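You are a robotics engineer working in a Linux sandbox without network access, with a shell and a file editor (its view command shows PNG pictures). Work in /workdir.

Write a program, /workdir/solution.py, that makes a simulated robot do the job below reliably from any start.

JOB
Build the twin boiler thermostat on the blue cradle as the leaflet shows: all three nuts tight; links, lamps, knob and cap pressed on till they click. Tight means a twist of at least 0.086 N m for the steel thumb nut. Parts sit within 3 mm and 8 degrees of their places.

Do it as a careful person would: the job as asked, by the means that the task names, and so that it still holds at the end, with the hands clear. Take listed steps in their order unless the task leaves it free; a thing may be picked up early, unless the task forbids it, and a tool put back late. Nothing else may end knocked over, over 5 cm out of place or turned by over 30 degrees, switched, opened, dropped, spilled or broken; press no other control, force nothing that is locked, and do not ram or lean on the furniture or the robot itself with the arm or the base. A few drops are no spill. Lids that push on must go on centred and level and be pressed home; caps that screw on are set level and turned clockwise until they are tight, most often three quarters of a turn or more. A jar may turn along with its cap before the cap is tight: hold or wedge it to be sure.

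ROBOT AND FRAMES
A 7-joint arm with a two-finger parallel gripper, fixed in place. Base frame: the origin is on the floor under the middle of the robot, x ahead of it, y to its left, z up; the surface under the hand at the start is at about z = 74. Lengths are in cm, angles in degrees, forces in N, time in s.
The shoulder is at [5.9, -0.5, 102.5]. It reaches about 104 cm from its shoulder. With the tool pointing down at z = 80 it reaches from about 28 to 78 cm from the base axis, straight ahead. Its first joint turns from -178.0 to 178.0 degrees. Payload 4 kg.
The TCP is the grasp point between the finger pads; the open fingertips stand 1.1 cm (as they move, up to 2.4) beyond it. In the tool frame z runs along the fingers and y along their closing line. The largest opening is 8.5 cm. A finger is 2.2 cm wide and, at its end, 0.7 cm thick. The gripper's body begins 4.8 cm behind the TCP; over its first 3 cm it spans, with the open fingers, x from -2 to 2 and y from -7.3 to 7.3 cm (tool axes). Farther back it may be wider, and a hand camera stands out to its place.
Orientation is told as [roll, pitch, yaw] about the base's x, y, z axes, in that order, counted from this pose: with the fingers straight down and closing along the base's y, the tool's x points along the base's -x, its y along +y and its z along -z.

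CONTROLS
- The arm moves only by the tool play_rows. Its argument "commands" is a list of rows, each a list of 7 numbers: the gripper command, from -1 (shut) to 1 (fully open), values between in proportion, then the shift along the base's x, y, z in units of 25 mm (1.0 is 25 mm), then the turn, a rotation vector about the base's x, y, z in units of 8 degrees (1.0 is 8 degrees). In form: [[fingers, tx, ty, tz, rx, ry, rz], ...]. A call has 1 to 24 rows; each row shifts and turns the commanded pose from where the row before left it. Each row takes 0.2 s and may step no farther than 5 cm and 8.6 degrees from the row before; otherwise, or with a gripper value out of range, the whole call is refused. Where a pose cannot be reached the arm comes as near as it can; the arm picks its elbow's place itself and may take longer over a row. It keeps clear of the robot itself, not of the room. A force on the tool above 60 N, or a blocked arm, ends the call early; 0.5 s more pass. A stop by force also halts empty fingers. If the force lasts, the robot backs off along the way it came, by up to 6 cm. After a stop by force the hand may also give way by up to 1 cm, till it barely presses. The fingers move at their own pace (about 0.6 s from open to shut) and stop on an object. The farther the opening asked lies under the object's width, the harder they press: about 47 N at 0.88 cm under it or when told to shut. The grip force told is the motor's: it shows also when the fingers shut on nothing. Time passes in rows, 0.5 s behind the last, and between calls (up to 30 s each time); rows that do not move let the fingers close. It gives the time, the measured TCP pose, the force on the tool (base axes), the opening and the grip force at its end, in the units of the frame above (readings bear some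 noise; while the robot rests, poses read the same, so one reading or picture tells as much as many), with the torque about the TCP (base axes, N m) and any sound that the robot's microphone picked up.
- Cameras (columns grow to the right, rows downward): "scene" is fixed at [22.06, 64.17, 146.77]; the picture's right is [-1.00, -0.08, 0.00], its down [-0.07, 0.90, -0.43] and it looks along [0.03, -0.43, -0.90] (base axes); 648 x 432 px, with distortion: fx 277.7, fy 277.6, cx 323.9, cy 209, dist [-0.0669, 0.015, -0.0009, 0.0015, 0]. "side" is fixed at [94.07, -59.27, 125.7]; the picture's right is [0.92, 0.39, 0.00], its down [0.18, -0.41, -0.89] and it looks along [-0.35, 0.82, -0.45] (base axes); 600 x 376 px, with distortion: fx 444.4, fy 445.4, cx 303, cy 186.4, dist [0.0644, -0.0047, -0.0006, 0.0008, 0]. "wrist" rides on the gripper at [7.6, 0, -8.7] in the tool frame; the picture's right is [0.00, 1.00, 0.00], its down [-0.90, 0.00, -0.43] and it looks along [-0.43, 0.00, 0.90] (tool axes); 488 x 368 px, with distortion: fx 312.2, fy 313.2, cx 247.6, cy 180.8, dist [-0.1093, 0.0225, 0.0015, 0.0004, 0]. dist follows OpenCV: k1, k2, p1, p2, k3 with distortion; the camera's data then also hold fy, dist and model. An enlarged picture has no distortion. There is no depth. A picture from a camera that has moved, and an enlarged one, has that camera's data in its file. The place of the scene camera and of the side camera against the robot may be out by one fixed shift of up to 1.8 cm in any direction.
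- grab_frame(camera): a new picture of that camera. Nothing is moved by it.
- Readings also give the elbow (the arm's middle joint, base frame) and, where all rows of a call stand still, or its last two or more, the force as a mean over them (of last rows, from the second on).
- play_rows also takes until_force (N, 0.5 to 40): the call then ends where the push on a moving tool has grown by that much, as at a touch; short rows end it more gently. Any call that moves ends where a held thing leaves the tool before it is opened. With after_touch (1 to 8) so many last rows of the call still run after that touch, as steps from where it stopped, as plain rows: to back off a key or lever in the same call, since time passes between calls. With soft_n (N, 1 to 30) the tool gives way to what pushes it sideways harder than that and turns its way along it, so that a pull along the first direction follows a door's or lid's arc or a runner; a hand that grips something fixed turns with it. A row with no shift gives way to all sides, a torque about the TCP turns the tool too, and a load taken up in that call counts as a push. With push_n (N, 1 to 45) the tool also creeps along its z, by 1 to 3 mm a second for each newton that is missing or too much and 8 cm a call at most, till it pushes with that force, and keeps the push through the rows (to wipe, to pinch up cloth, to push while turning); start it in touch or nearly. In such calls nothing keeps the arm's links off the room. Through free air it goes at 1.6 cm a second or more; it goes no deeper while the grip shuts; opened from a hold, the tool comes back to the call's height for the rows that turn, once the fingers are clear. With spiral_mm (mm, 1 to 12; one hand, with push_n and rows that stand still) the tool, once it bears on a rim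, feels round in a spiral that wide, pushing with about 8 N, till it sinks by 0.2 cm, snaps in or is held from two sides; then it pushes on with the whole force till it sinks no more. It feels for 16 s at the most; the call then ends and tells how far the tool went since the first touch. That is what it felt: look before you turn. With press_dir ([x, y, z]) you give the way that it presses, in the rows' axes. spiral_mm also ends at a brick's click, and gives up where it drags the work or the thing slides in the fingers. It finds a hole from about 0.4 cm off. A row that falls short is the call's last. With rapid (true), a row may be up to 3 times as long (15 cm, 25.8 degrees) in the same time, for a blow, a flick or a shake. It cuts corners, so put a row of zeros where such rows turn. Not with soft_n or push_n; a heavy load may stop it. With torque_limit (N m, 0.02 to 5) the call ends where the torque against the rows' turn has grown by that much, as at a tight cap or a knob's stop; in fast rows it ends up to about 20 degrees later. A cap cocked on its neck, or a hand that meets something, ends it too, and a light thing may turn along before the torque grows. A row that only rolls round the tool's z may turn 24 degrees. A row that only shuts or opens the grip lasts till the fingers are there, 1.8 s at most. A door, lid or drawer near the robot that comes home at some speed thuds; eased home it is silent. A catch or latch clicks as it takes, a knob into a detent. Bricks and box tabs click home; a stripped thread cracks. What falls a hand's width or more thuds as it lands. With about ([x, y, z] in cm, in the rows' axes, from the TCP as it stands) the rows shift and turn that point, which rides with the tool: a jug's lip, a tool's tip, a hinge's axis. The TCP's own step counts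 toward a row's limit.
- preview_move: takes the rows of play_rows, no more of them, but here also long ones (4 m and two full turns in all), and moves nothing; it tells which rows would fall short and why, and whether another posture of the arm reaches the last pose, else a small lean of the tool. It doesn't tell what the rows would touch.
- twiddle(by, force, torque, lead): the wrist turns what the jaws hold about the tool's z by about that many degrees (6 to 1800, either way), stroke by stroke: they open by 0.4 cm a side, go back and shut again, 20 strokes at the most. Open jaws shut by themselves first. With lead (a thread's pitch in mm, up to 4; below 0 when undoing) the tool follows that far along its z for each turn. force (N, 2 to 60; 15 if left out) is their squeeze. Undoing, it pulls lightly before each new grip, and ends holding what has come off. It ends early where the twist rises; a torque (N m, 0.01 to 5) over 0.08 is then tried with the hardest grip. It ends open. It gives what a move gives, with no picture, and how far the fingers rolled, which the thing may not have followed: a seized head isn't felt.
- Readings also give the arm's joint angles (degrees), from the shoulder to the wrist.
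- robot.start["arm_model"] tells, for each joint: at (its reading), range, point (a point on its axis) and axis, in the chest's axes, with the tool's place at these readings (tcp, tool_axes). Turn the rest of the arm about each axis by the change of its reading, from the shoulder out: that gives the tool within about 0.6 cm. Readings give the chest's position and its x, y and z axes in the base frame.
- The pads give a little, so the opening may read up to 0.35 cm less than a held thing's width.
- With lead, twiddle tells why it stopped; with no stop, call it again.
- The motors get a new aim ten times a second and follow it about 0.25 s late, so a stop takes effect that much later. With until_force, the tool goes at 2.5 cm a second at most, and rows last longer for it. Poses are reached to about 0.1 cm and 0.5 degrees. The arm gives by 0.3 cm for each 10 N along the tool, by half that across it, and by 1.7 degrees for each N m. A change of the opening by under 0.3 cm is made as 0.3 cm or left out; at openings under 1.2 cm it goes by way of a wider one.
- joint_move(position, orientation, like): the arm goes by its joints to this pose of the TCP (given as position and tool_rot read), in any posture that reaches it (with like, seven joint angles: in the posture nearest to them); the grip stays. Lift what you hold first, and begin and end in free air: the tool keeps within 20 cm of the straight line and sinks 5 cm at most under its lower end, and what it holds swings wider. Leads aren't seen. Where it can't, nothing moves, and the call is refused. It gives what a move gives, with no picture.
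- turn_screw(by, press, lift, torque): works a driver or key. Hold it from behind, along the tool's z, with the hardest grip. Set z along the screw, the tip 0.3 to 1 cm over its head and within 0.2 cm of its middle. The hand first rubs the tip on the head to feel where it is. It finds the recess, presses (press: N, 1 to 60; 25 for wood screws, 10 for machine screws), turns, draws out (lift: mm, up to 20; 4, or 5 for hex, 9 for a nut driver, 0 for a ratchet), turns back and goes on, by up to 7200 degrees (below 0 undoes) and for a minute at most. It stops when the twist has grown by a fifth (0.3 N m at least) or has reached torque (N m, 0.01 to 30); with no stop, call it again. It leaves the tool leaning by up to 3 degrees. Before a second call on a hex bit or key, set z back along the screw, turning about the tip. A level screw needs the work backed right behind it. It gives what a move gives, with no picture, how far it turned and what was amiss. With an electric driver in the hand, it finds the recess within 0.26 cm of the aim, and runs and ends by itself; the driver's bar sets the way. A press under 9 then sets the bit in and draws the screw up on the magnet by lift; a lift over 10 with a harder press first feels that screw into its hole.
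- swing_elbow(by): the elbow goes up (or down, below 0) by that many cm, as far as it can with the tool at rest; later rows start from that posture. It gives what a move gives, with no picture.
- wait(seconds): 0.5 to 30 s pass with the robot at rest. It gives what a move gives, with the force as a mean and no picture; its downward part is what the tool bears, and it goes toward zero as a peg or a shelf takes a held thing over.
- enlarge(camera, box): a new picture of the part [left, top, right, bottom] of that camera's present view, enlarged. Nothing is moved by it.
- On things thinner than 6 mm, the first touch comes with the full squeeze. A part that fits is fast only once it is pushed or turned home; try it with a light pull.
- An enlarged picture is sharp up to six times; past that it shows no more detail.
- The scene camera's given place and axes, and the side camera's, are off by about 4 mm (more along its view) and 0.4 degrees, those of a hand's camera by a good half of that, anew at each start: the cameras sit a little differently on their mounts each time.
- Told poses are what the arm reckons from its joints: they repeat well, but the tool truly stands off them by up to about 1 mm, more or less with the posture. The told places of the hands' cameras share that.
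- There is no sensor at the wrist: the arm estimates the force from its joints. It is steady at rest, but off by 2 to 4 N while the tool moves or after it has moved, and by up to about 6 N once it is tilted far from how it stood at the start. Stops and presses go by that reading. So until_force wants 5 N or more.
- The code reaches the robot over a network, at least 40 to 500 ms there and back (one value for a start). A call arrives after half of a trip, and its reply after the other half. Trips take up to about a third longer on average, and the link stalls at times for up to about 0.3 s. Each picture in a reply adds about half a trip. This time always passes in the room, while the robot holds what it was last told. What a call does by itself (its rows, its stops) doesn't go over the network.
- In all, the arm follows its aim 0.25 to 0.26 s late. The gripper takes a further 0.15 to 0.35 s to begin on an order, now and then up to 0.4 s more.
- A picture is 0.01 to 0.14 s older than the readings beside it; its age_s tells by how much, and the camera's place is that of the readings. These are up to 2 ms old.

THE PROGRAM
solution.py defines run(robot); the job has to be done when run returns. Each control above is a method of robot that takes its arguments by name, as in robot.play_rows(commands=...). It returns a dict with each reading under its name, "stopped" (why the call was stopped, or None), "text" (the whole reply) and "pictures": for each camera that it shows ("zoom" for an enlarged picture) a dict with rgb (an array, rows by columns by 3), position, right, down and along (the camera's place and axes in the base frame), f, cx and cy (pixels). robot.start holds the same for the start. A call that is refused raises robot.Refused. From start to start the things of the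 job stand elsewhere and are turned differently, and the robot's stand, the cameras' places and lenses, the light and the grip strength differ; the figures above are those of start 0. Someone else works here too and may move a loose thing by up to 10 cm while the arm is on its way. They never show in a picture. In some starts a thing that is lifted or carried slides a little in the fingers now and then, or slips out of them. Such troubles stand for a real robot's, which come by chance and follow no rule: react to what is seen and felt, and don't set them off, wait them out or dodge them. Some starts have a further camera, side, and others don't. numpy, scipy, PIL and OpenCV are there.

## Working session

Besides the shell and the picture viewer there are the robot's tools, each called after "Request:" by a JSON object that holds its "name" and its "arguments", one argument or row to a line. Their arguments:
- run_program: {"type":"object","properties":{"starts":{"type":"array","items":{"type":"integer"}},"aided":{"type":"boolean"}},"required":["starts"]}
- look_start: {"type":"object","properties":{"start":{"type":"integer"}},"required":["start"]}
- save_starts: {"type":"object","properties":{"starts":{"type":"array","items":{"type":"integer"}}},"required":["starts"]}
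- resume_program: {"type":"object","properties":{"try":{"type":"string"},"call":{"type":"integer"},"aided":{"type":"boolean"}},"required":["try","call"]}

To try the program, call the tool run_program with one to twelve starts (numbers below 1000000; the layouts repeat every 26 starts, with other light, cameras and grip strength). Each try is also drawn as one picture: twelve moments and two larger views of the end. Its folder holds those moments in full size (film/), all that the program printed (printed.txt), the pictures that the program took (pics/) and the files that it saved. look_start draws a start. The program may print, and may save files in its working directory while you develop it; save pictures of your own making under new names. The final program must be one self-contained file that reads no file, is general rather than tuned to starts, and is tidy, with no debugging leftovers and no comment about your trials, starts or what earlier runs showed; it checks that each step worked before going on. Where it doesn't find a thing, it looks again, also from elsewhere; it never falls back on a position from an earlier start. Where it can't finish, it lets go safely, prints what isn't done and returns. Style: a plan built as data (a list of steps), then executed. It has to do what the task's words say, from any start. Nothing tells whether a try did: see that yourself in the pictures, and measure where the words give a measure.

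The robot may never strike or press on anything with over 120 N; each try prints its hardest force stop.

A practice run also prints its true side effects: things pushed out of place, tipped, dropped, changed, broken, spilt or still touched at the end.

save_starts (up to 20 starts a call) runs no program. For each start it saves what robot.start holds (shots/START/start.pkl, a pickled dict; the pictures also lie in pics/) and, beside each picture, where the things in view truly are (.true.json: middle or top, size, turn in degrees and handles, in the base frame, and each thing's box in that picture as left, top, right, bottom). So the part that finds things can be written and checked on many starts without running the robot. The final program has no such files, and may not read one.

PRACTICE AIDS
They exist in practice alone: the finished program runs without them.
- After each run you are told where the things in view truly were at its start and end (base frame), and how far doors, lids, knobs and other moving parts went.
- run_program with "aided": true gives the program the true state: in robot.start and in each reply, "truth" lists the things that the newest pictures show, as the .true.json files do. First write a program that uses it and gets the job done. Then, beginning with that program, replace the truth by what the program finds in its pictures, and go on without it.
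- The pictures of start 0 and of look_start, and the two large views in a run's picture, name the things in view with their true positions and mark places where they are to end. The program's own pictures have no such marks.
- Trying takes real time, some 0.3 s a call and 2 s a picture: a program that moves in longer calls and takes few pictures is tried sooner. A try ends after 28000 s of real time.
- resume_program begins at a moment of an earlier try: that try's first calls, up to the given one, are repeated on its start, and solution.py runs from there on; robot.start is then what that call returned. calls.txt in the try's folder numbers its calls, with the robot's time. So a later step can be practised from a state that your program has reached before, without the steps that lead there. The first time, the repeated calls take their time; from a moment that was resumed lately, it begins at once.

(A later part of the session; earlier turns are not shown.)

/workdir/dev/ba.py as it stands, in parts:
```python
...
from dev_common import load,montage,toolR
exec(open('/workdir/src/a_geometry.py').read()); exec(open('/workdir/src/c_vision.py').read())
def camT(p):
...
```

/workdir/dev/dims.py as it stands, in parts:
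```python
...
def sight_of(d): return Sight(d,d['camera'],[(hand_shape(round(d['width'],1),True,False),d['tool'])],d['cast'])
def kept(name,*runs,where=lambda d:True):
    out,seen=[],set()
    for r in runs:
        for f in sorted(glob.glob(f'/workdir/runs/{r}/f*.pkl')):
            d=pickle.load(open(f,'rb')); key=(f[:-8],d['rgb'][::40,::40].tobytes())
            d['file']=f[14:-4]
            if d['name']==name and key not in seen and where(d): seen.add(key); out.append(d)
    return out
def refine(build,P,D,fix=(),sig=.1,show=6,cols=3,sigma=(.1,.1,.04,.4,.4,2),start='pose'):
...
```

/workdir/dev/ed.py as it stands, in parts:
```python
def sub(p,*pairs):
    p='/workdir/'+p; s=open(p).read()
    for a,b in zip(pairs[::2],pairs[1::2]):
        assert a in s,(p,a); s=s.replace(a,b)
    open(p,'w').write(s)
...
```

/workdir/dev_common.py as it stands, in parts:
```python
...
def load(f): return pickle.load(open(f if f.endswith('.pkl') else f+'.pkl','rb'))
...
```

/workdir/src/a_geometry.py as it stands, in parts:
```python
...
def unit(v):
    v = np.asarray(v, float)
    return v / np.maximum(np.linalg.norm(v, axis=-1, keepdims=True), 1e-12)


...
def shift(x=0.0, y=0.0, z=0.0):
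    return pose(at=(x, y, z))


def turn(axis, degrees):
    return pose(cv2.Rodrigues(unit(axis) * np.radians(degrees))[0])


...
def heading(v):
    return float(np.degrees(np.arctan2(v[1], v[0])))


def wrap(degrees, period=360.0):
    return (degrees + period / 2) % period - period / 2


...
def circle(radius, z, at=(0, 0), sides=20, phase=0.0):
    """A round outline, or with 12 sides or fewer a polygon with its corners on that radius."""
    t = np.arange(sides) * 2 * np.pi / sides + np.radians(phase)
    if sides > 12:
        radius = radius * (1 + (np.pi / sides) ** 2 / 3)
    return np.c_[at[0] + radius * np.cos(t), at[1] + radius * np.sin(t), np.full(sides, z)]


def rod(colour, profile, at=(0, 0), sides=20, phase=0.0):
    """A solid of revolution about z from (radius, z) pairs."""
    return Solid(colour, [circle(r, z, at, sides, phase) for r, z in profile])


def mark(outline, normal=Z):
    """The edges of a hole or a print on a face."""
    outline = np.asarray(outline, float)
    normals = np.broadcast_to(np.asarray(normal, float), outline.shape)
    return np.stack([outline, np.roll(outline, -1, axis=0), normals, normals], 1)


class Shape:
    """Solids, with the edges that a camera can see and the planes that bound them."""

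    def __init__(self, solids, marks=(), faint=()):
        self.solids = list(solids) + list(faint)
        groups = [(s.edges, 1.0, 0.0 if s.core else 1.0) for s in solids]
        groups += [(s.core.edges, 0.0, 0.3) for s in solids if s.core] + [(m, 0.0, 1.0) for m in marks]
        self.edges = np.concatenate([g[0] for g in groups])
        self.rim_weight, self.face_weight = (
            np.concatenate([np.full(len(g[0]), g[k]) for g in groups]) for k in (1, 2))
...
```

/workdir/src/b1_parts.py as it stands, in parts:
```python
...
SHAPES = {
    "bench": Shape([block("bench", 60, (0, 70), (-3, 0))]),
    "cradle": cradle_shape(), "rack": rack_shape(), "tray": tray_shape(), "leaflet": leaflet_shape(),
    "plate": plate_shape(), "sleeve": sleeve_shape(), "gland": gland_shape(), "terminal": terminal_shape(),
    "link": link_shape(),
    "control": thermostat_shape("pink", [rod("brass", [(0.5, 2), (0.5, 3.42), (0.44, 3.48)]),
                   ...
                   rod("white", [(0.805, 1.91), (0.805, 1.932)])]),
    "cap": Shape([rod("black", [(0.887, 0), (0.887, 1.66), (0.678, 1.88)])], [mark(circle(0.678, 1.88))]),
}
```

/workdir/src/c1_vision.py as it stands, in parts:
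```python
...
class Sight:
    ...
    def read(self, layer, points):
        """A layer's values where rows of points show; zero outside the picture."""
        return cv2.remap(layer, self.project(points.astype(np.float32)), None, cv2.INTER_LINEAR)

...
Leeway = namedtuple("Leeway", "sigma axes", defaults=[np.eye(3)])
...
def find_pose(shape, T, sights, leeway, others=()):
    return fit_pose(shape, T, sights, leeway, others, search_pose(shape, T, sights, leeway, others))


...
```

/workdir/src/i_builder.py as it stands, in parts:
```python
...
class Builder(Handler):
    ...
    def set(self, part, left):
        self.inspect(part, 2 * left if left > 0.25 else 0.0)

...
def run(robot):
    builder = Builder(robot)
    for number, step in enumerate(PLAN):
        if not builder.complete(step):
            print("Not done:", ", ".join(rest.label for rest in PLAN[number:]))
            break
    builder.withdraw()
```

View /workdir/v.png

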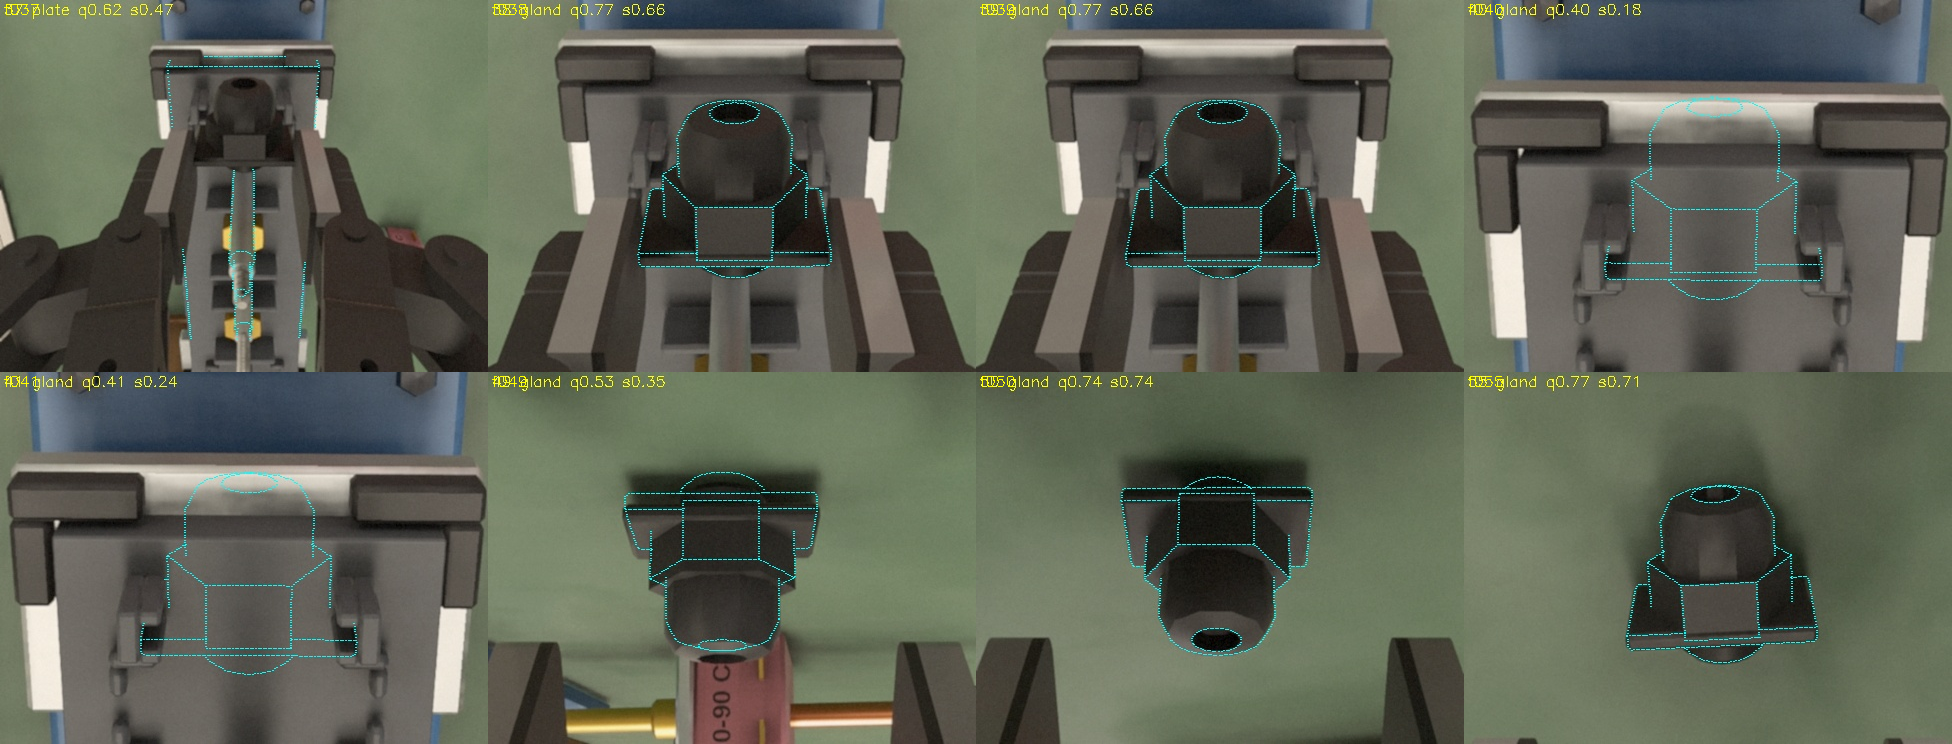

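```bash
cd /workdir && cat > dev/stats.py <<'E'
import re,sys,glob,collections,numpy as np
S=collections.defaultdict(list)
for f in sorted(sum([glob.glob(f'runs/{a}*/log.txt') for a in sys.argv[1:]],[])):
    L=open(f).read().split('\n'); sup=None
    for i,l in enumerate(L):
        m=re.match(r'\s*f\d+ (plate|hood|cradle) q(\S+) s(\S+)',l)
        if m: sup=float(m[3])
        m=re.match(r'\s*> put (.*) \(',l)
        if m:
            blk=[]
            for k in L[i+1:i+60]:
                if re.match(r'\s*(= put|! put)',k): break
                blk.append(k)
            t='\n'.join(blk); sp=re.findall(r'first touch: \[(\S+), (\S+), (\S+)\]',t)
            S[m[1]].append((sup,[(float(a),float(b),float(c)) for a,b,c in sp],'heard' in t))
for k,v in S.items():
    print('%-22s n%d spiral %d sup %.2f..%.2f'%(k,len(v),sum(bool(x[1]) for x in v),min(x[0] for x in v),np.median([x[0] for x in v])),' '.join('%.2f:%+.2f/%+.2f'%(s,(p[0][0]-p[0][1])*.707,(p[0][0]+p[0][1])*.707) for s,p,_ in v if p)[:200])
E
python3 dev/stats.py 026 027
```

```text
back plate             n16 spiral 10 sup 0.78..0.86 0.88:-0.04/-0.18 0.86:-0.14/-0.06 0.81:+0.01/+0.00 0.87:+0.01/-0.08 0.85:-0.10/-0.11 0.86:+0.01/-0.01 0.79:-0.01/+0.00 0.86:-0.03/-0.07 0.88:+0.06/+0.00 0.86:+0.04/-0.19
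left sleeve            n16 spiral 1 sup 0.70..0.76 0.71:-0.01/+0.04
right sleeve           n16 spiral 1 sup 0.65..0.79 0.78:-0.33/-0.05
left gland             n16 spiral 6 sup 0.63..0.74 0.75:+0.26/-0.18 0.80:-0.03/-0.07 0.75:+0.01/-0.06 0.63:-0.11/-0.23 0.71:+0.09/-0.11 0.74:+0.08/-0.21
right gland            n17 spiral 10 sup 0.47..0.70 0.76:-0.02/-0.19 0.63:-0.26/-0.02 0.69:+0.01/-0.01 0.74:+0.04/-0.06 0.47:+0.23/-0.08 0.47:+0.02/-0.11 0.67:-0.01/-0.15 0.68:-0.05/+0.08 0.82:+0.02/-0.12 0.65:-0.04/+0.02
left terminal block    n16 spiral 1 sup 0.53..0.78 0.67:-0.02/-0.02
right terminal block   n16 spiral 1 sup 0.49..0.69 0.68:-0.08/+0.01
left link              n16 spiral 5 sup 0.68..0.81 0.83:-0.03/-0.20 0.84:-0.02/-0.05 0.89:+0.05/-0.11 0.78:-0.05/+0.02 0.68:-0.05/+0.29
right link             n16 spiral 4 sup 0.63..0.82 0.67:-0.11/+0.00 0.82:-0.01/-0.07 0.63:+0.17/-0.01 0.77:+0.01/+0.01
control thermostat     n15 spiral 2 sup 0.50..0.81 0.50:-0.01/-0.11 0.80:+0.00/+0.01
safety limiter         n15 spiral 0 sup 0.70..0.81 
clamp bar              n15 spiral 1 sup 0.74..0.78 0.74:+0.05/+0.01
middle nut             n15 spiral 2 sup 0.55..0.65 0.67:+0.01/-0.01 0.55:-0.09/-0.21
hood                   n15 spiral 0 sup 0.76..0.93 
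left nut               n15 spiral 7 sup 0.69..0.90 0.87:+0.01/-0.05 0.91:-0.14/-0.17 0.90:+0.01/-0.08 0.69:-0.19/-0.21 0.91:-0.04/-0.08 0.89:+0.03/-0.04 0.85:-0.01/-0.04
right nut              n15 spiral 9 sup 0.67..0.83 0.77:+0.01/+0.00 0.94:+0.11/-0.18 0.82:+0.04/-0.06 0.83:-0.08/-0.24 0.86:+0.06/-0.08 0.67:+0.01/-0.08 0.83:+0.04/-0.05 0.85:+0.05/-0.08 0.95:+0.09/-0.09
green lamp             n14 spiral 6 sup 0.84..0.93 0.97:-0.01/-0.04 0.93:+0.04/-0.12 0.91:-0.04/+0.01 0.94:-0.05/+0.01 0.84:-0.16/+0.00 0.94:+0.03/-0.13
red lamp               n14 spiral 2 sup 0.77..0.90 0.94:-0.04/+0.01 0.92:-0.01/+0.01
knob                   n14 spiral 9 sup 0.87..0.93 0.93:+0.11/-0.09 0.87:+0.05/-0.12 0.93:-0.01/+0.01 0.94:+0.12/-0.26 0.87:+0.15/-0.33 0.96:+0.03/-0.06 0.91:+0.04/-0.08 0.90:+0.13/-0.13 0.90:+0.09/-0.12
reset cap              n20 spiral 9 sup 0.69..0.88 0.87:+0.01/-0.01 0.88:-0.15/+0.06 0.80:-0.16/+0.22 0.85:-0.14/+0.18 0.78:-0.09/+0.15 0.69:-0.01/-0.16 0.70:-0.04/-0.13 0.83:-0.03/-0.07 0.88:+0.04/-0.19
```

```bash
cd /workdir && cat > dev/bias.py <<'E'
import re,sys,glob,collections,pickle,numpy as np
from dev.off import *
S=collections.defaultdict(list)
for f in sorted(sum([glob.glob(f'runs/{a}*/log.txt') for a in sys.argv[1:]],[])):
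    L=open(f).read().split('\n'); run=f.split('/')[1]
    for i,l in enumerate(L):
        m=re.match(r'\s*(f\d+) (\S+)',l)
        if m: pic=m[1]
        m=re.match(r'\s*> put (.*) \(',l)
        if m:
            rows=[]
            for k in L[i+1:i+60]:
                if re.match(r'\s*(= put|! put)',k): break
                r=re.search(r't\d+ \[(.*?)\] e \[(.*?)\] F \[(.*?)\] w (\S+) (\S+)',k)
                if r: rows.append((np.array(eval(r[1])),np.array(r[2].split(),float),np.array(eval(r[3])),float(r[5]),'push_n' in k))
            if not k.strip().startswith('= put') or not any(r[4] for r in rows): continue
            held=[r for r in rows if r[3]>5]
            tool=pickle.load(open(f'runs/{run}/{pic}.pkl','rb'))['tool']
            d=held[-1][0]-rows[0][0]; x=unit(tool[:2,0])
            S[m[1].split()[-1]].append([(d[0]-d[1])*.707,(d[0]+d[1])*.707,d[:2]@x,d[:2]@[x[1],-x[0]],wrap(heading(x)-45),int(run.split('start')[1])])
for k,v in S.items():
    v=np.array(v); print('%-10s n%2d  uv'%(k,len(v)),np.median(v[:,:2],0).round(2),v[:,:2].std(0).round(2),' tool xy',np.median(v[:,2:4],0).round(2),v[:,2:4].std(0).round(2),'cam dir',v[:,4].round().astype(int))
v=np.concatenate(list(S.values()))
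for n in sorted(set(v[:,5])): w=v[v[:,5]==n]; print(int(n),len(w),np.median(w[:,:4],0).round(2),w[:,:4].std(0).round(2))
E
python3 -m dev.bias 026 027
```

```text
plate      n10  uv [-0.01 -0.07] [0.07 0.08]  tool xy [ 0.   -0.03] [0.07 0.1 ] cam dir [-90  90  89  90  90  89  89  90  90  90]
block      n 2  uv [-0.05 -0.04] [0.06 0.06]  tool xy [-0.06 -0.06] [0.05 0.04] cam dir [-90  90]
link       n 9  uv [ 0.02 -0.04] [0.07 0.13]  tool xy [ 0.03 -0.01] [0.11 0.09] cam dir [-90 -90 -90 -90  90 -90  -1   0  90]
nut        n18  uv [0.02 0.  ] [0.07 0.14]  tool xy [ 0.06 -0.01] [0.1  0.11] cam dir [-45 -45 -45 -45 135 -45 -45 -45 -45 -46 -45 -45 -45 -45 -45 -45 -30 135]
gland      n16  uv [-0.   -0.09] [0.12 0.09]  tool xy [-0.01  0.01] [0.12 0.12] cam dir [ 90 -90 -90 -90 -90  90  90  90 -90 -91  90 -90  90 -90 -90 -90]
lamp       n 8  uv [-0.   -0.02] [0.07 0.05]  tool xy [0.01 0.01] [0.06 0.06] cam dir [-90 -75  75  75  75 -45  74 -75]
knob       n 9  uv [ 0.06 -0.06] [0.04 0.09]  tool xy [-0.08 -0.05] [0.07 0.07] cam dir [75 76 75 75 60 75 74 90 60]
cap        n 3  uv [ 0.02 -0.02] [0.01 0.11]  tool xy [-0.02 -0.01] [0.06 0.09] cam dir [60 60 60]
sleeve     n 2  uv [-0.16  0.03] [0.2  0.05]  tool xy [-0.2   0.05] [0.16 0.03] cam dir [ 89 -90]
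thermostat n 2  uv [-0.01  0.02] [0.05 0.11]  tool xy [0.05 0.11] [0.01 0.02] cam dir [-90  90]
bar        n 1  uv [ 0.06 -0.01] [0. 0.]  tool xy [0.06 0.01] [0. 0.] cam dir [-90]
0 14 [ 0.02 -0.01  0.05 -0.  ] [0.11 0.14 0.13 0.11]
3 7 [ 0.02 -0.09 -0.02 -0.07] [0.06 0.09 0.07 0.1 ]
4 4 [ 0.04 -0.07 -0.   -0.04] [0.05 0.06 0.08 0.08]
7 4 [-0.01 -0.03 -0.02 -0.02] [0.08 0.08 0.06 0.1 ]
8 2 [-0.21  0.05 -0.15  0.07] [0.15 0.07 0.21 0.05]
10 5 [ 0.05  0.02  0.05 -0.01] [0.07 0.1  0.08 0.08]
11 7 [ 0.   -0.04 -0.01  0.  ] [0.12 0.1  0.12 0.11]
12 4 [ 0.   -0.08 -0.03  0.01] [0.04 0.03 0.04 0.06]
14 3 [ 0.04 -0.   -0.02 -0.05] [0.02 0.08 0.09 0.03]
15 6 [ 0.04 -0.07 -0.02 -0.02] [0.13 0.15 0.15 0.15]
16 3 [-0.01 -0.04  0.    0.04] [0.01 0.07 0.01 0.07]
18 7 [-0.01 -0.03  0.01 -0.01] [0.06 0.04 0.05 0.04]
19 5 [ 0.03 -0.02  0.    0.07] [0.05 0.09 0.08 0.04]
20 3 [ 0.01 -0.1  -0.02 -0.01] [0.04 0.04 0.03 0.09]
24 2 [-0.01 -0.06 -0.01 -0.13] [0.01 0.13 0.01 0.06]
25 4 [ 0.05 -0.09 -0.06  0.07] [0.08 0.05 0.04 0.09]
```

```bash
cd /workdir && cat > dev/push_stats.py <<'E'
import re,sys,glob,numpy as np
for f in sorted(sum([glob.glob(f'runs/{a}*/log.txt') for a in sys.argv[1:]],[])):
    L=open(f).read().split('\n'); out=[]
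    for i,l in enumerate(L):
        m=re.match(r'\s*> put (.*(?:link|lamp|knob|cap)) \(',l)
        if m:
            F=0; s=m[1].split()[-1]+' '; g=0; rel=None
            for k in L[i+1:i+90]:
                if re.match(r'\s*(STATE|> withdraw|! )',k): s+='!'; break
                r=re.search(r't\d+ \[(.*?)\] e \[(.*?)\] F \[(.*?)\] w (\S+) (\S+)',k)
                if r:
                    f_=eval(r[3])[2]
                    if 'heard' in k: s+='%.0f'%max(F,f_)+('/g%.0f'%g if rel is None else ''); break
                    if rel is None and float(r[5])<5: rel=1; s+='(%.0f/g%.0f, left at %.0fN) tip '%(F,g,last); F=0
                    F=max(F,f_); last=f_; g=float(r[5])
            out.append(s)
    print(f.split('/')[1][4:],' | '.join(out[:7]))
E
python3 dev/push_stats.py 025 026 027
```

```text
start0 link (33/g38, left at 7N) tip 36 | link (32/g36, left at 8N) tip 1 | lamp 34/g37 | lamp 30/g41 | knob (2/g37, left at 2N) tip !
start12 link (33/g50, left at 7N) tip 38 | link 32/g48
start21 link 32/g42 | link (32/g40, left at 9N) tip ! | link (35/g48, left at 10N) tip 37 | lamp 0/g36 | lamp 20/g32 | knob 0/g41 | cap 1/g41
start5 link 2/g46 | link 34/g47 | lamp 35/g39 | lamp 30/g43 | knob 33/g48 | cap 2/g48
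start10 link 28/g40 | link 29/g37 | lamp 28/g36 | lamp 26/g39 | knob 26/g46 | cap 27/g38
start11 link 27/g44 | link 29/g42 | lamp 2/g43 | lamp 19/g44 | knob 19/g51 | cap 22/g42
start15 link 27/g36 | link 28/g34 | lamp 20/g31 | lamp 23/g28 | knob 20/g42 | cap 26/g34
start16 link 33/g38 | link 32/g36 | lamp 27/g35 | lamp 13/g36 | knob 31/g43 | cap 21/g35
start18 link 36/g49 | link 29/g45 | lamp 24/g42 | lamp 18/g39 | knob 29/g54 | cap 16/g48
start19 link 29/g30 | link 23/g28 | lamp 26/g25 | lamp 22/g28 | knob 23/g30 | cap 24/g31
start4 link 22/g34 | link 24/g32 | lamp 22/g31 | lamp 20/g31 | knob 20/g39 | cap 24/g33
start7 link 35/g46 | link 21/g41 | lamp 21/g40 | lamp 36/g36 | knob 28/g51 | cap 13/g46
start0 link (42/g37, left at 4N) tip 31 | link (42/g33, left at 4N) tip 22 | lamp 25/g38 | lamp 28/g43 | knob 32/g37 | cap 1/g36
start12 link 32/g50 | link 0/g0 | lamp 27/g45 | lamp 20/g39 | knob 33/g57 | cap 28/g49
start14 link 32/g32 | link 23/g30 | lamp 26/g28 | lamp 18/g32 | knob 33/g38 | cap (36/g29, left at 3N) tip ! | cap !
start20 link 32/g38 | link 34/g35 | lamp 16/g33 | lamp 31/g31 | knob 21/g43 | cap 29/g38
start24 link 33/g50 | link 19/g46
start25 link 26/g50 | link 23/g46 | lamp 16/g46 | lamp 27/g48 | knob 34/g49 | cap 0/g0
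start3 link 28/g28 | link 19/g27 | lamp 2/g25 | lamp 21/g28 | knob 22/g34 | cap (41/g27, left at 2N) tip 26
start8 link 32/g44 | link 35/g41
```

```bash
cd /workdir && cat dev/flip_t.py dev/off.py dev/dims.py dev/ed.py; cat dev/sim.py | head -120
```

```text
"""Offline: every kind in every rest -> how many takes to the seat?"""
exec(open('/workdir/dev/off.py').read())
import time
def scene(k, run='021_start6'):
    b = load(run, 1)
    for s in PLAN[1:k]:
        t = b.loose(s.part)[0]; t.pose = b.built[s.holder].pose @ s.seat; t.built_in = True; b.built[s.label] = t
    return b
def play(b, k, th, verbose=False):
    seat = seat_of(b, k); out = []
    for n in range(6):
        g, w = b.choose_grip(th, seat, b.things)
        if g is None: return out + ['NOGRIP']
        b.hold = Hold(th, g, w); place, T = b.choose_place(seat); b.hold = None
        out.append('%.1f:%d>%d%s' % (w, angle((th.pose @ g)[:3, 2], -Z), angle((T @ g)[:3, 2], -Z), 'S' if place is seat else 'R' if place.holder else '(%d)' % angle(T[:3, 2], Z)))
        if place is seat: return out
        th.pose = T; th.put_down.append(T)
    return out + ['LOOP']
if __name__ == '__main__':
    for k in map(int, sys.argv[1:]):
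        name = PLAN[k].part
        for r in rests(name):
            for (x, y), yaw in (((47, 12), 20), ((56, 8), 140), ((52, 8), 260)):
                b = scene(k); th = b.loose(name)[0]; T = turn(Z, yaw) @ r.pose; th.pose = moved(T, [x, y, TABLE] - apply(T, th.shape.middle) * [1, 1, 0])
                t = time.time(); print(name, r.pose[2, :3], 'st%.0f' % r.steadiness, *play(b, k, th), '%.0fs' % (time.time() - t), flush=True)
"""Offline: load a state into a Builder without robot."""
import sys, pickle, glob, types, numpy as np
np.set_printoptions(precision=2, suppress=True, linewidth=200)
src = ''.join(open(f).read() for f in sorted(glob.glob('/workdir/src/*.py')))
exec(compile(src, 'src', 'exec'))
def load(run, k):
    S = pickle.load(open(glob.glob('/workdir/runs/%s*/state_%s.pkl' % (run, k))[0], 'rb'))
    robot = types.SimpleNamespace(start=dict(S['reply'], pictures={'wrist': S['eye']['lens']}), Refused=RuntimeError)
    b = Builder(robot); vars(b.eye).update(S['eye']); b.arm.aim, b.arm.opening = S['aim'], S['opening']
    for d in S['things']:
        t = Thing(d['name'], d['pose']); vars(t).update({k: v for k, v in d.items() if v is not None}); t.examined = True; b.things.append(t)
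    b.built = {k: b.things[i] for k, i in S['built'].items()}
    return b
def seat_of(b, k):
    s = PLAN[k]; return Place(s.seat, s.stroke, LEAN[s.finish], b.built[s.holder], SWEEP * (s.finish == 'screw'))
from dev.lib import *
import inspect
_src=open('/workdir/src/c1_vision.py').read(); _a=_src.index('def outline('); _b=_src.index('def surface(')
exec(_src[_a:_b].replace('def outline(','def outline2(').replace('return Outline(points, pixels, normals, slopes, weight[edge[k]])','return Outline(points, pixels, normals, slopes, weight[edge[k]]), edge[k], share[seen]'))
def sight_of(d): return Sight(d,d['camera'],[(hand_shape(round(d['width'],1),True,False),d['tool'])],d['cast'])
def kept(name,*runs,where=lambda d:True):
    out,seen=[],set()
    for r in runs:
        for f in sorted(glob.glob(f'/workdir/runs/{r}/f*.pkl')):
            d=pickle.load(open(f,'rb')); key=(f[:-8],d['rgb'][::40,::40].tobytes())
            d['file']=f[14:-4]
            if d['name']==name and key not in seen and where(d): seen.add(key); out.append(d)
    return out
def refine(build,P,D,fix=(),sig=.1,show=6,cols=3,sigma=(.1,.1,.04,.4,.4,2),start='pose'):
    P=dict(P); P0=dict(P); names=[k for k in P if k not in fix]; n=len(names); S=[sight_of(d) for d in D]
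    Ts=[d[start] for d in D]; V=np.zeros((len(D),6)); x=np.zeros(n)
    O=[[(SHAPES[a],b) for a,b in d['others']] for d in D]
    for lv,w in ((1,4),(1,3),(0,4),(0,3),(0,2),(0,2),(0,1.5)):
        sh=build(P); Dv=np.array([(build({**P,k:P[k]+1e-4}).edges[:,:2]-sh.edges[:,:2])/1e-4 for k in names])
        rows=[];res=[];wt=[]
        for i,s in enumerate(S):
            T=stepped(Ts[i],V[i],np.eye(3),apply(Ts[i],sh.middle))[0]; o,e,sr=outline2(sh,T,s,O[i],500)
            if len(o.points)<5: continue
            r,st=s.nearest_edges(o.pixels,o.normals,w,lv); J=np.zeros((len(r),n+6*len(D)))
            J[:,:n]=np.einsum('pij,ij->ip',Dv[:,e,0]*(1-sr)[:,None]+Dv[:,e,1]*sr[:,None],o.slopes@T[:3,:3])
            J[:,n+6*i:n+6*i+6]=np.c_[o.slopes,np.radians(np.cross(o.points-apply(T,sh.middle),o.slopes))]
            rows.append(J); res.append(r); wt.append(st**2*o.weight*min(1,100/len(r)))
        J=np.vstack(rows); r=np.concatenate(res); wt=np.concatenate(wt); pri=1/np.r_[np.full(n,sig),np.tile(sigma,len(D))]**2
        cur=np.r_[x,V.ravel()]; st=np.zeros(len(cur)); c=max(1,w*2**lv*.45)
        for _ in range(6):
            W=wt/(1+((r-J@st)/c)**2)/c**2; H=(J*W[:,None]).T@J+np.diag(pri); st=np.linalg.solve(H,J.T@(W*r)-pri*cur)
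        x+=st[:n]; V+=st[n:].reshape(-1,6)
        for k,v in zip(names,x): P[k]=P0[k]+v
    sd=np.sqrt(np.diag(np.linalg.inv(H))); e=np.abs(r-J@st)
    print(len(D),'pics med %.2f'%np.median(e[wt>.02]),' '.join('%s=%.3f%s'%(k,P[k],'?' if s>.015 else '') for k,s in zip(names,sd)),'dz',V[:,2].round(2))
    sh=build(P)
    return [overlay(S[i],[(sh,stepped(Ts[i],V[i],np.eye(3),apply(Ts[i],sh.middle))[0])],1.5) for i in np.linspace(0,len(D)-1,min(show,len(D))).astype(int)]
def sub(p,*pairs):
    p='/workdir/'+p; s=open(p).read()
    for a,b in zip(pairs[::2],pairs[1::2]):
        assert a in s,(p,a); s=s.replace(a,b)
    open(p,'w').write(s)
def between(p,a,b,new):
    p='/workdir/'+p; s=open(p).read(); i=s.index(a); j=s.index(b,i) if b else len(s); open(p,'w').write(s[:i]+new+s[j:])
"""Kinematic dry run of the whole plan on a stored layout: python3 -m dev.sim N.. [from=K to=K]"""
from dev.sv import *
OPT=dict(a.split('=') for a in sys.argv[1:] if '=' in a)
class Fake:
    Refused=RuntimeError
    def __init__(s):
        s.start=pickle.load(open('/workdir/shots/2/start.pkl','rb')); s.T=tool_pose(s.start); s.w=8.5; s.t=0; s.notes=[]; s.stop=0
    def reply(s):
        return dict(position=s.T[:3,3].copy(),tool_rot=Rotation.from_matrix((s.T@inv(DOWN))[:3,:3]).as_euler('xyz',degrees=True),width=s.w,stopped=None,text='snap two sides rose to the torque',wrist_force=[0,0,0],t=s.t)
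    def play_rows(s,commands,**k):
        b=s.b
        for r in commands:
            r=np.array(r); s.T=moved(spun(s.T,8*r[4:],s.T[:3,3]),2.5*r[1:4]); w=(r[0]+1)*4.25; s.t+=.2
            s.w=max(w,s.stop)
            span,a=posture(s.T)
            if span>73.3 or span<28 or a[3]>117 or abs(a[4])>172 or abs(a[2])>160: s.notes.append('LIMIT %.1f %s'%(span,a.round()))
            m=min([gap((hand_shape(round(s.w,1)),s.T),o,.1) for o in b.others()]+[lowest(hand_shape(round(s.w,1)),s.T)-TABLE]) if not s.quiet else 1
            if m<-.12: s.notes.append('HIT %.2f %s at %s'%(m,[t.name for t in b.things[1:] if gap((hand_shape(round(s.w,1)),s.T),(t.shape,t.pose))<-.1],s.T[:3,3].round()))
        return s.reply()
    def joint_move(s,**k): return s.reply()
    twiddle=joint_move
class Dry(Builder):
    def note(s,*a): s.arm.robot.notes.append(' '.join(map(str,a)))
    def survey(s,aside=0): pass
    def line_up(s,t,seat): g,w=Builder.line_up(s,t,seat); s.arm.robot.stop=w; return g,w
    def let_go(s,T): s.arm.robot.stop=0; Builder.let_go(s,T)
    def relocate(s,t): return True
    def examine(s,t): s.look_down(t.middle,24+.5*t.shape.radius); t.examined=True
    def measure_hold(s): pass
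    def measure_holder(s,h,L): return [s.travel(T) for T in L]
    def inspect(s,t,*a): pass
    def insert(s,T,stroke,proud): s.arm.follow([T@s.hold.grip]); s.arm.clicked=True
    def take(s,t,seat):
        s.arm.robot.quiet=False; Builder.take(s,t,seat); s.note('%s(w%.1f t%.0f)'%('take' if t.name==s.part else 'MOVE '+t.name,s.hold.width,angle(s.arm.tool[:3,2],-Z)))
    def drag(s,t):
        at=t.middle; P=t.pose; t0=time.time(); s.arm.drag=lambda by:(setattr(s.arm.robot,'quiet',True),s.arm.follow([M@moved(s.arm.aim,-1.2*Z) for M in by]))
        Builder.drag(s,t); s.arm.robot.quiet=False; s.note('DRAG',t.name,at.round(),(t.middle-at).round(),'r%.0f t%.0f %.0fs'%(turn_between(P,t.pose)[2],angle(s.arm.tool[:3,2],-Z),time.time()-t0))
def setup(n):
    r=Fake(); r.quiet=False; b=r.b=Dry(r); b.things=[Thing(*x) for x in pickle.load(open(f'/workdir/dev/lay/{n}.pkl','rb'))]
    for t in b.things: t.examined=t.pose[2,2]>.9
    return r,b
def play(r,b,ks):
    out=[]
    for k in ks:
        step=PLAN[k]; b.part=step.part; r.notes=[]; t=time.time(); ok=False
        for attempt in range(3):
            try: b.do(step,attempt); ok=True; break
            except Trouble as e: r.notes.append('TROUBLE '+str(e))
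        N=[x for i,x in enumerate(r.notes) if not i or x[:4]!=r.notes[i-1][:4] or x[:4] in('take','MOVE','DRAG')]
        if len(N)>1 or not ok or time.time()-t>20 or 'all' in OPT: out.append('%s: %s%s'%(step.label,' '.join(N),' [%.0fs]'%(time.time()-t) if time.time()-t>20 else ''))
        if not ok: out.append('FAILED'); pickle.dump(([(t.name,t.pose,t.built_in) for t in b.things],k),open('/tmp/fail.pkl','wb')); break
    return out
if __name__=='__main__':
    for n in [int(a) for a in sys.argv[1:] if '=' not in a]:
        r,b=setup(n); t=time.time(); out=play(r,b,range(int(OPT.get('to',20))))
        print('==',n,'%.0fs'%(time.time()-t),' | '.join(out),flush=True)
```

```bash
cd /workdir && cat > dev/tmp.py <<'E'
from dev.dims import *
def flip(name,T): return T@shift(z=SHAPES[name].high[2])@turn(X,180)
D=kept('cap','027_start14')
bad=[d for d in D if int(d['file'][-3:]) in (160,162,164,166,168,170,172,174,183,186,189)]
for d in bad: d['pose']=flip('cap',d['pose'])
good=kept('cap','026_start1*','027_start2*','027_start3')[::3]
def build(P):
    t=np.arange(20)*2*np.pi/20; ring=circle(P['r'],P['g']); 
    seam=np.stack([ring,np.roll(ring,-1,0)]+[unit((ring+np.roll(ring,-1,0))*[1,1,0])]*2,1)
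    return Shape([rod("black",[(P['r0'],0),(P['r'],P['z0']),(P['r'],P['z1']),(P['r1'],P['h'])])],[mark(circle(P['r1'],P['h'])),mark(circle(P['hole'],0),-Z),seam])
ims=refine(build,dict(r0=.8,z0=.07,r=.887,z1=1.66,r1=.678,h=1.88,hole=.52,g=1.3),bad+good,show=12,sigma=(.15,.15,.15,4,4,4))
cv2.imwrite('v.png',np.vstack([np.hstack([cv2.resize(i,(400,300)) for i in ims[k:k+4]]) for k in (0,4,8)]))
E
python3 -m dev.tmp
```

```text
17 pics med 0.70 r0=0.811? z0=0.042 r=0.885 z1=1.620 r1=0.692 h=1.892 hole=0.523 g=1.286 dz [ 0.05  0.03 -0.08  0.05 -0.1   0.06 -0.23 -0.07 -0.09 -0.09 -0.03 -0.06  0.16 -0.14  0.09 -0.09  0.14]
```

View /workdir/v.png

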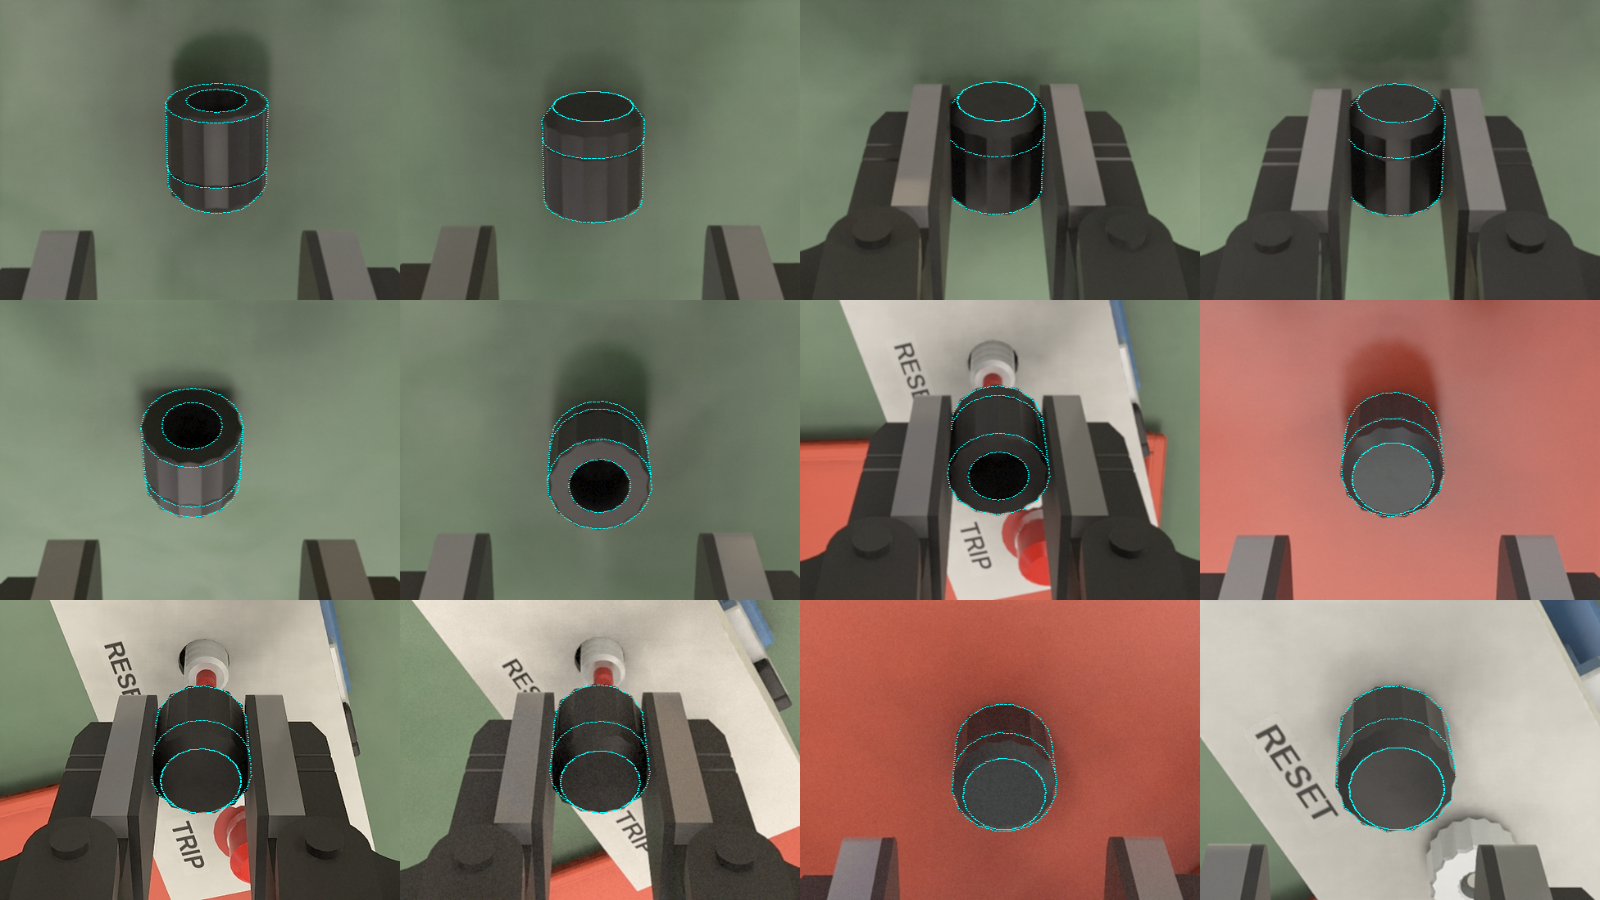

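```bash
cd /workdir && cat > /tmp/e.py <<'E'
exec(open('dev/ed.py').read())
sub('src/a_geometry.py','''class Shape:
''','''def seam(outline):
    """The edges of a line that runs round a thing's sides."""
    edges = mark(outline)
    edges[:, 2:] = unit(np.cross(edges[:, 1] - edges[:, 0], Z))[:, None]
    return edges


class Shape:
''')
sub('src/b1_parts.py','''    "cap": Shape([rod("black", [(0.887, 0), (0.887, 1.66), (0.678, 1.88)])], [mark(circle(0.678, 1.88))]),''',
'''    "cap": Shape([rod("black", [(0.885, 0), (0.885, 1.62), (0.692, 1.89)])],
                 [mark(circle(0.692, 1.89)), mark(circle(0.523, 0), -Z), seam(circle(0.885, 1.286))]),''')
E
python3 /tmp/e.py; cat dev/lib.py | head -30; cat > dev/tmp.py <<'E'
from dev.dims import *
def flip(name,T): return T@shift(z=SHAPES[name].high[2])@turn(X,180)
D=kept('cap','027_start14')
bad=[d for d in D if int(d['file'][-3:]) in (151,153,160,162,164,166,168,170,172,174,183,186,189)]
for d in bad: d['pose']=flip('cap',d['pose'])
good=kept('cap','026_start1*','027_start2*','027_start3')[::2]
for d in bad+good:
    s=sight_of(d); O=[(SHAPES[a],b) for a,b in d['others']]
    r=[find_pose(SHAPES['cap'],T,[s],Leeway([.3,.3,.2,4,4,8]),O) for T in (d['pose'],flip('cap',d['pose']))]
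    print(d['file'],d['pose'][2,:3].round(1),' '.join('q%.2f s%.2f'%(f.quality,f.support) for f in r))
E
python3 -m dev.tmp
```

```text
import sys,glob,pickle,json,time,os
sys.path.insert(0,'/workdir')
from dev_common import load,montage,proj,rectify
for _f in sorted(glob.glob('/workdir/src/*.py')): exec(compile(open(_f).read(),_f,'exec'))
np.set_printoptions(precision=2,suppress=True,linewidth=170)
def place(x,y,z,yaw): return shift(x,y,z)@turn(Z,yaw)
def overlay(s,things,gain=1.3,scale=1,others=True):
    im=(255*(s.rgb[...,::-1]/255.)**(1/gain)).astype(np.uint8).copy()
    if scale!=1: im=cv2.resize(im,None,fx=scale,fy=scale,interpolation=cv2.INTER_CUBIC)
    for k,(sh,T) in enumerate(things):
        if not s.shows(apply(T,sh.points)).any(): continue
        o=outline(sh,T,s,things[:k]+things[k+1:] if others else [],700)
        for u,v in np.round((o.pixels+.5)*scale-.5).astype(int): im[v,u:u+2]=(255,255,0)
    return im
def truth(n):
    th={}
    for f in glob.glob(f'/workdir/shots/{n%26}/pics/*.true.json'):
        for t in json.load(open(f))['things']: th[t['name'],tuple(t['centre'])]=t
    return list(th.values())
NAMES={'back plate':'plate','brass immersion sleeve':'sleeve','control thermostat':'control','safety limiter':'limiter','clamp bar':'bar','terminal block':'terminal','cable gland':'gland','housing hood':'hood','link plug':'link','steel thumb nut':'nut','setting knob':'knob'}
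SURVEYS={0:'009_start0',3:'010_start3',**{n:f'011_start{n}' for n in (5,8,9,12,14,17,22,23)}}
def survey(n,tags=('wide',)):
    D=[p for p in load(f'/workdir/runs/{SURVEYS[n]}/survey.pkl') if p['tag'] in tags]
    cast=colour_cast(np.concatenate([p['rgb'] for p in D]))
    E=camera_error([(p,p['tool']) for p in load(f'/workdir/runs/{SURVEYS[n]}/survey.pkl') if p['tag']=='wide'][:4])
    return [Sight(p,camera_pose(p)@E,[(hand_shape(8.5,True,False),p['tool'])],cast) for p in D]
def refs(n): return [Thing(*a) for a in pickle.load(open('/workdir/dev/ref.pkl','rb'))[n]]
027_start14/f151 [0. 0. 1.] q0.61 s0.38 q0.65 s0.43
027_start14/f153 [-0.9 -0.5 -0. ] q0.60 s0.44 q0.60 s0.43
027_start14/f162 [-0.9 -0.5  0. ] q0.76 s0.76 q0.65 s0.54
027_start14/f164 [1. 0. 0.] q0.75 s0.78 q0.61 s0.51
027_start14/f166 [ 1. -0.  0.] q0.75 s0.70 q0.58 s0.43
027_start14/f168 [1. 0. 0.] q0.76 s0.76 q0.63 s0.52
027_start14/f170 [ 1. -0.  0.] q0.80 s0.73 q0.64 s0.47
027_start14/f172 [1. 0. 0.] q0.64 s0.70 q0.53 s0.48
027_start14/f174 [ 0. -0. -1.] q0.70 s0.67 q0.58 s0.48
027_start14/f183 [ 0.  0. -1.] q0.66 s0.67 q0.56 s0.49
027_start14/f186 [-0.  0. -1.] q0.72 s0.62 q0.66 s0.51
027_start14/f189 [-0.  0. -1.] q0.73 s0.61 q0.65 s0.50
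026_start10/f137 [-0. -0.  1.] q0.77 s0.73 q0.64 s0.51
026_start11/f141 [0. 0. 1.] q0.69 s0.64 q0.60 s0.49
026_start15/f141 [-0.  0.  1.] q0.61 s0.55 q0.59 s0.49
026_start16/f126 [ 0. -0.  1.] q0.66 s0.62 q0.60 s0.50
026_start18/f126 [-0.  0.  1.] q0.58 s0.52 q0.60 s0.52
026_start19/f123 [ 0. -0.  1.] q0.67 s0.63 q0.62 s0.53
027_start20/f138 [ 0. -0.  1.] q0.62 s0.56 q0.62 s0.52
027_start25/f141 [-0.  0.  1.] q0.66 s0.63 q0.63 s0.59
027_start3/f129 [ 0. -0.  1.] q0.63 s0.59 q0.60 s0.50
027_start3/f134 [ 0. -0.  1.] q0.75 s0.59 q0.66 s0.47
```

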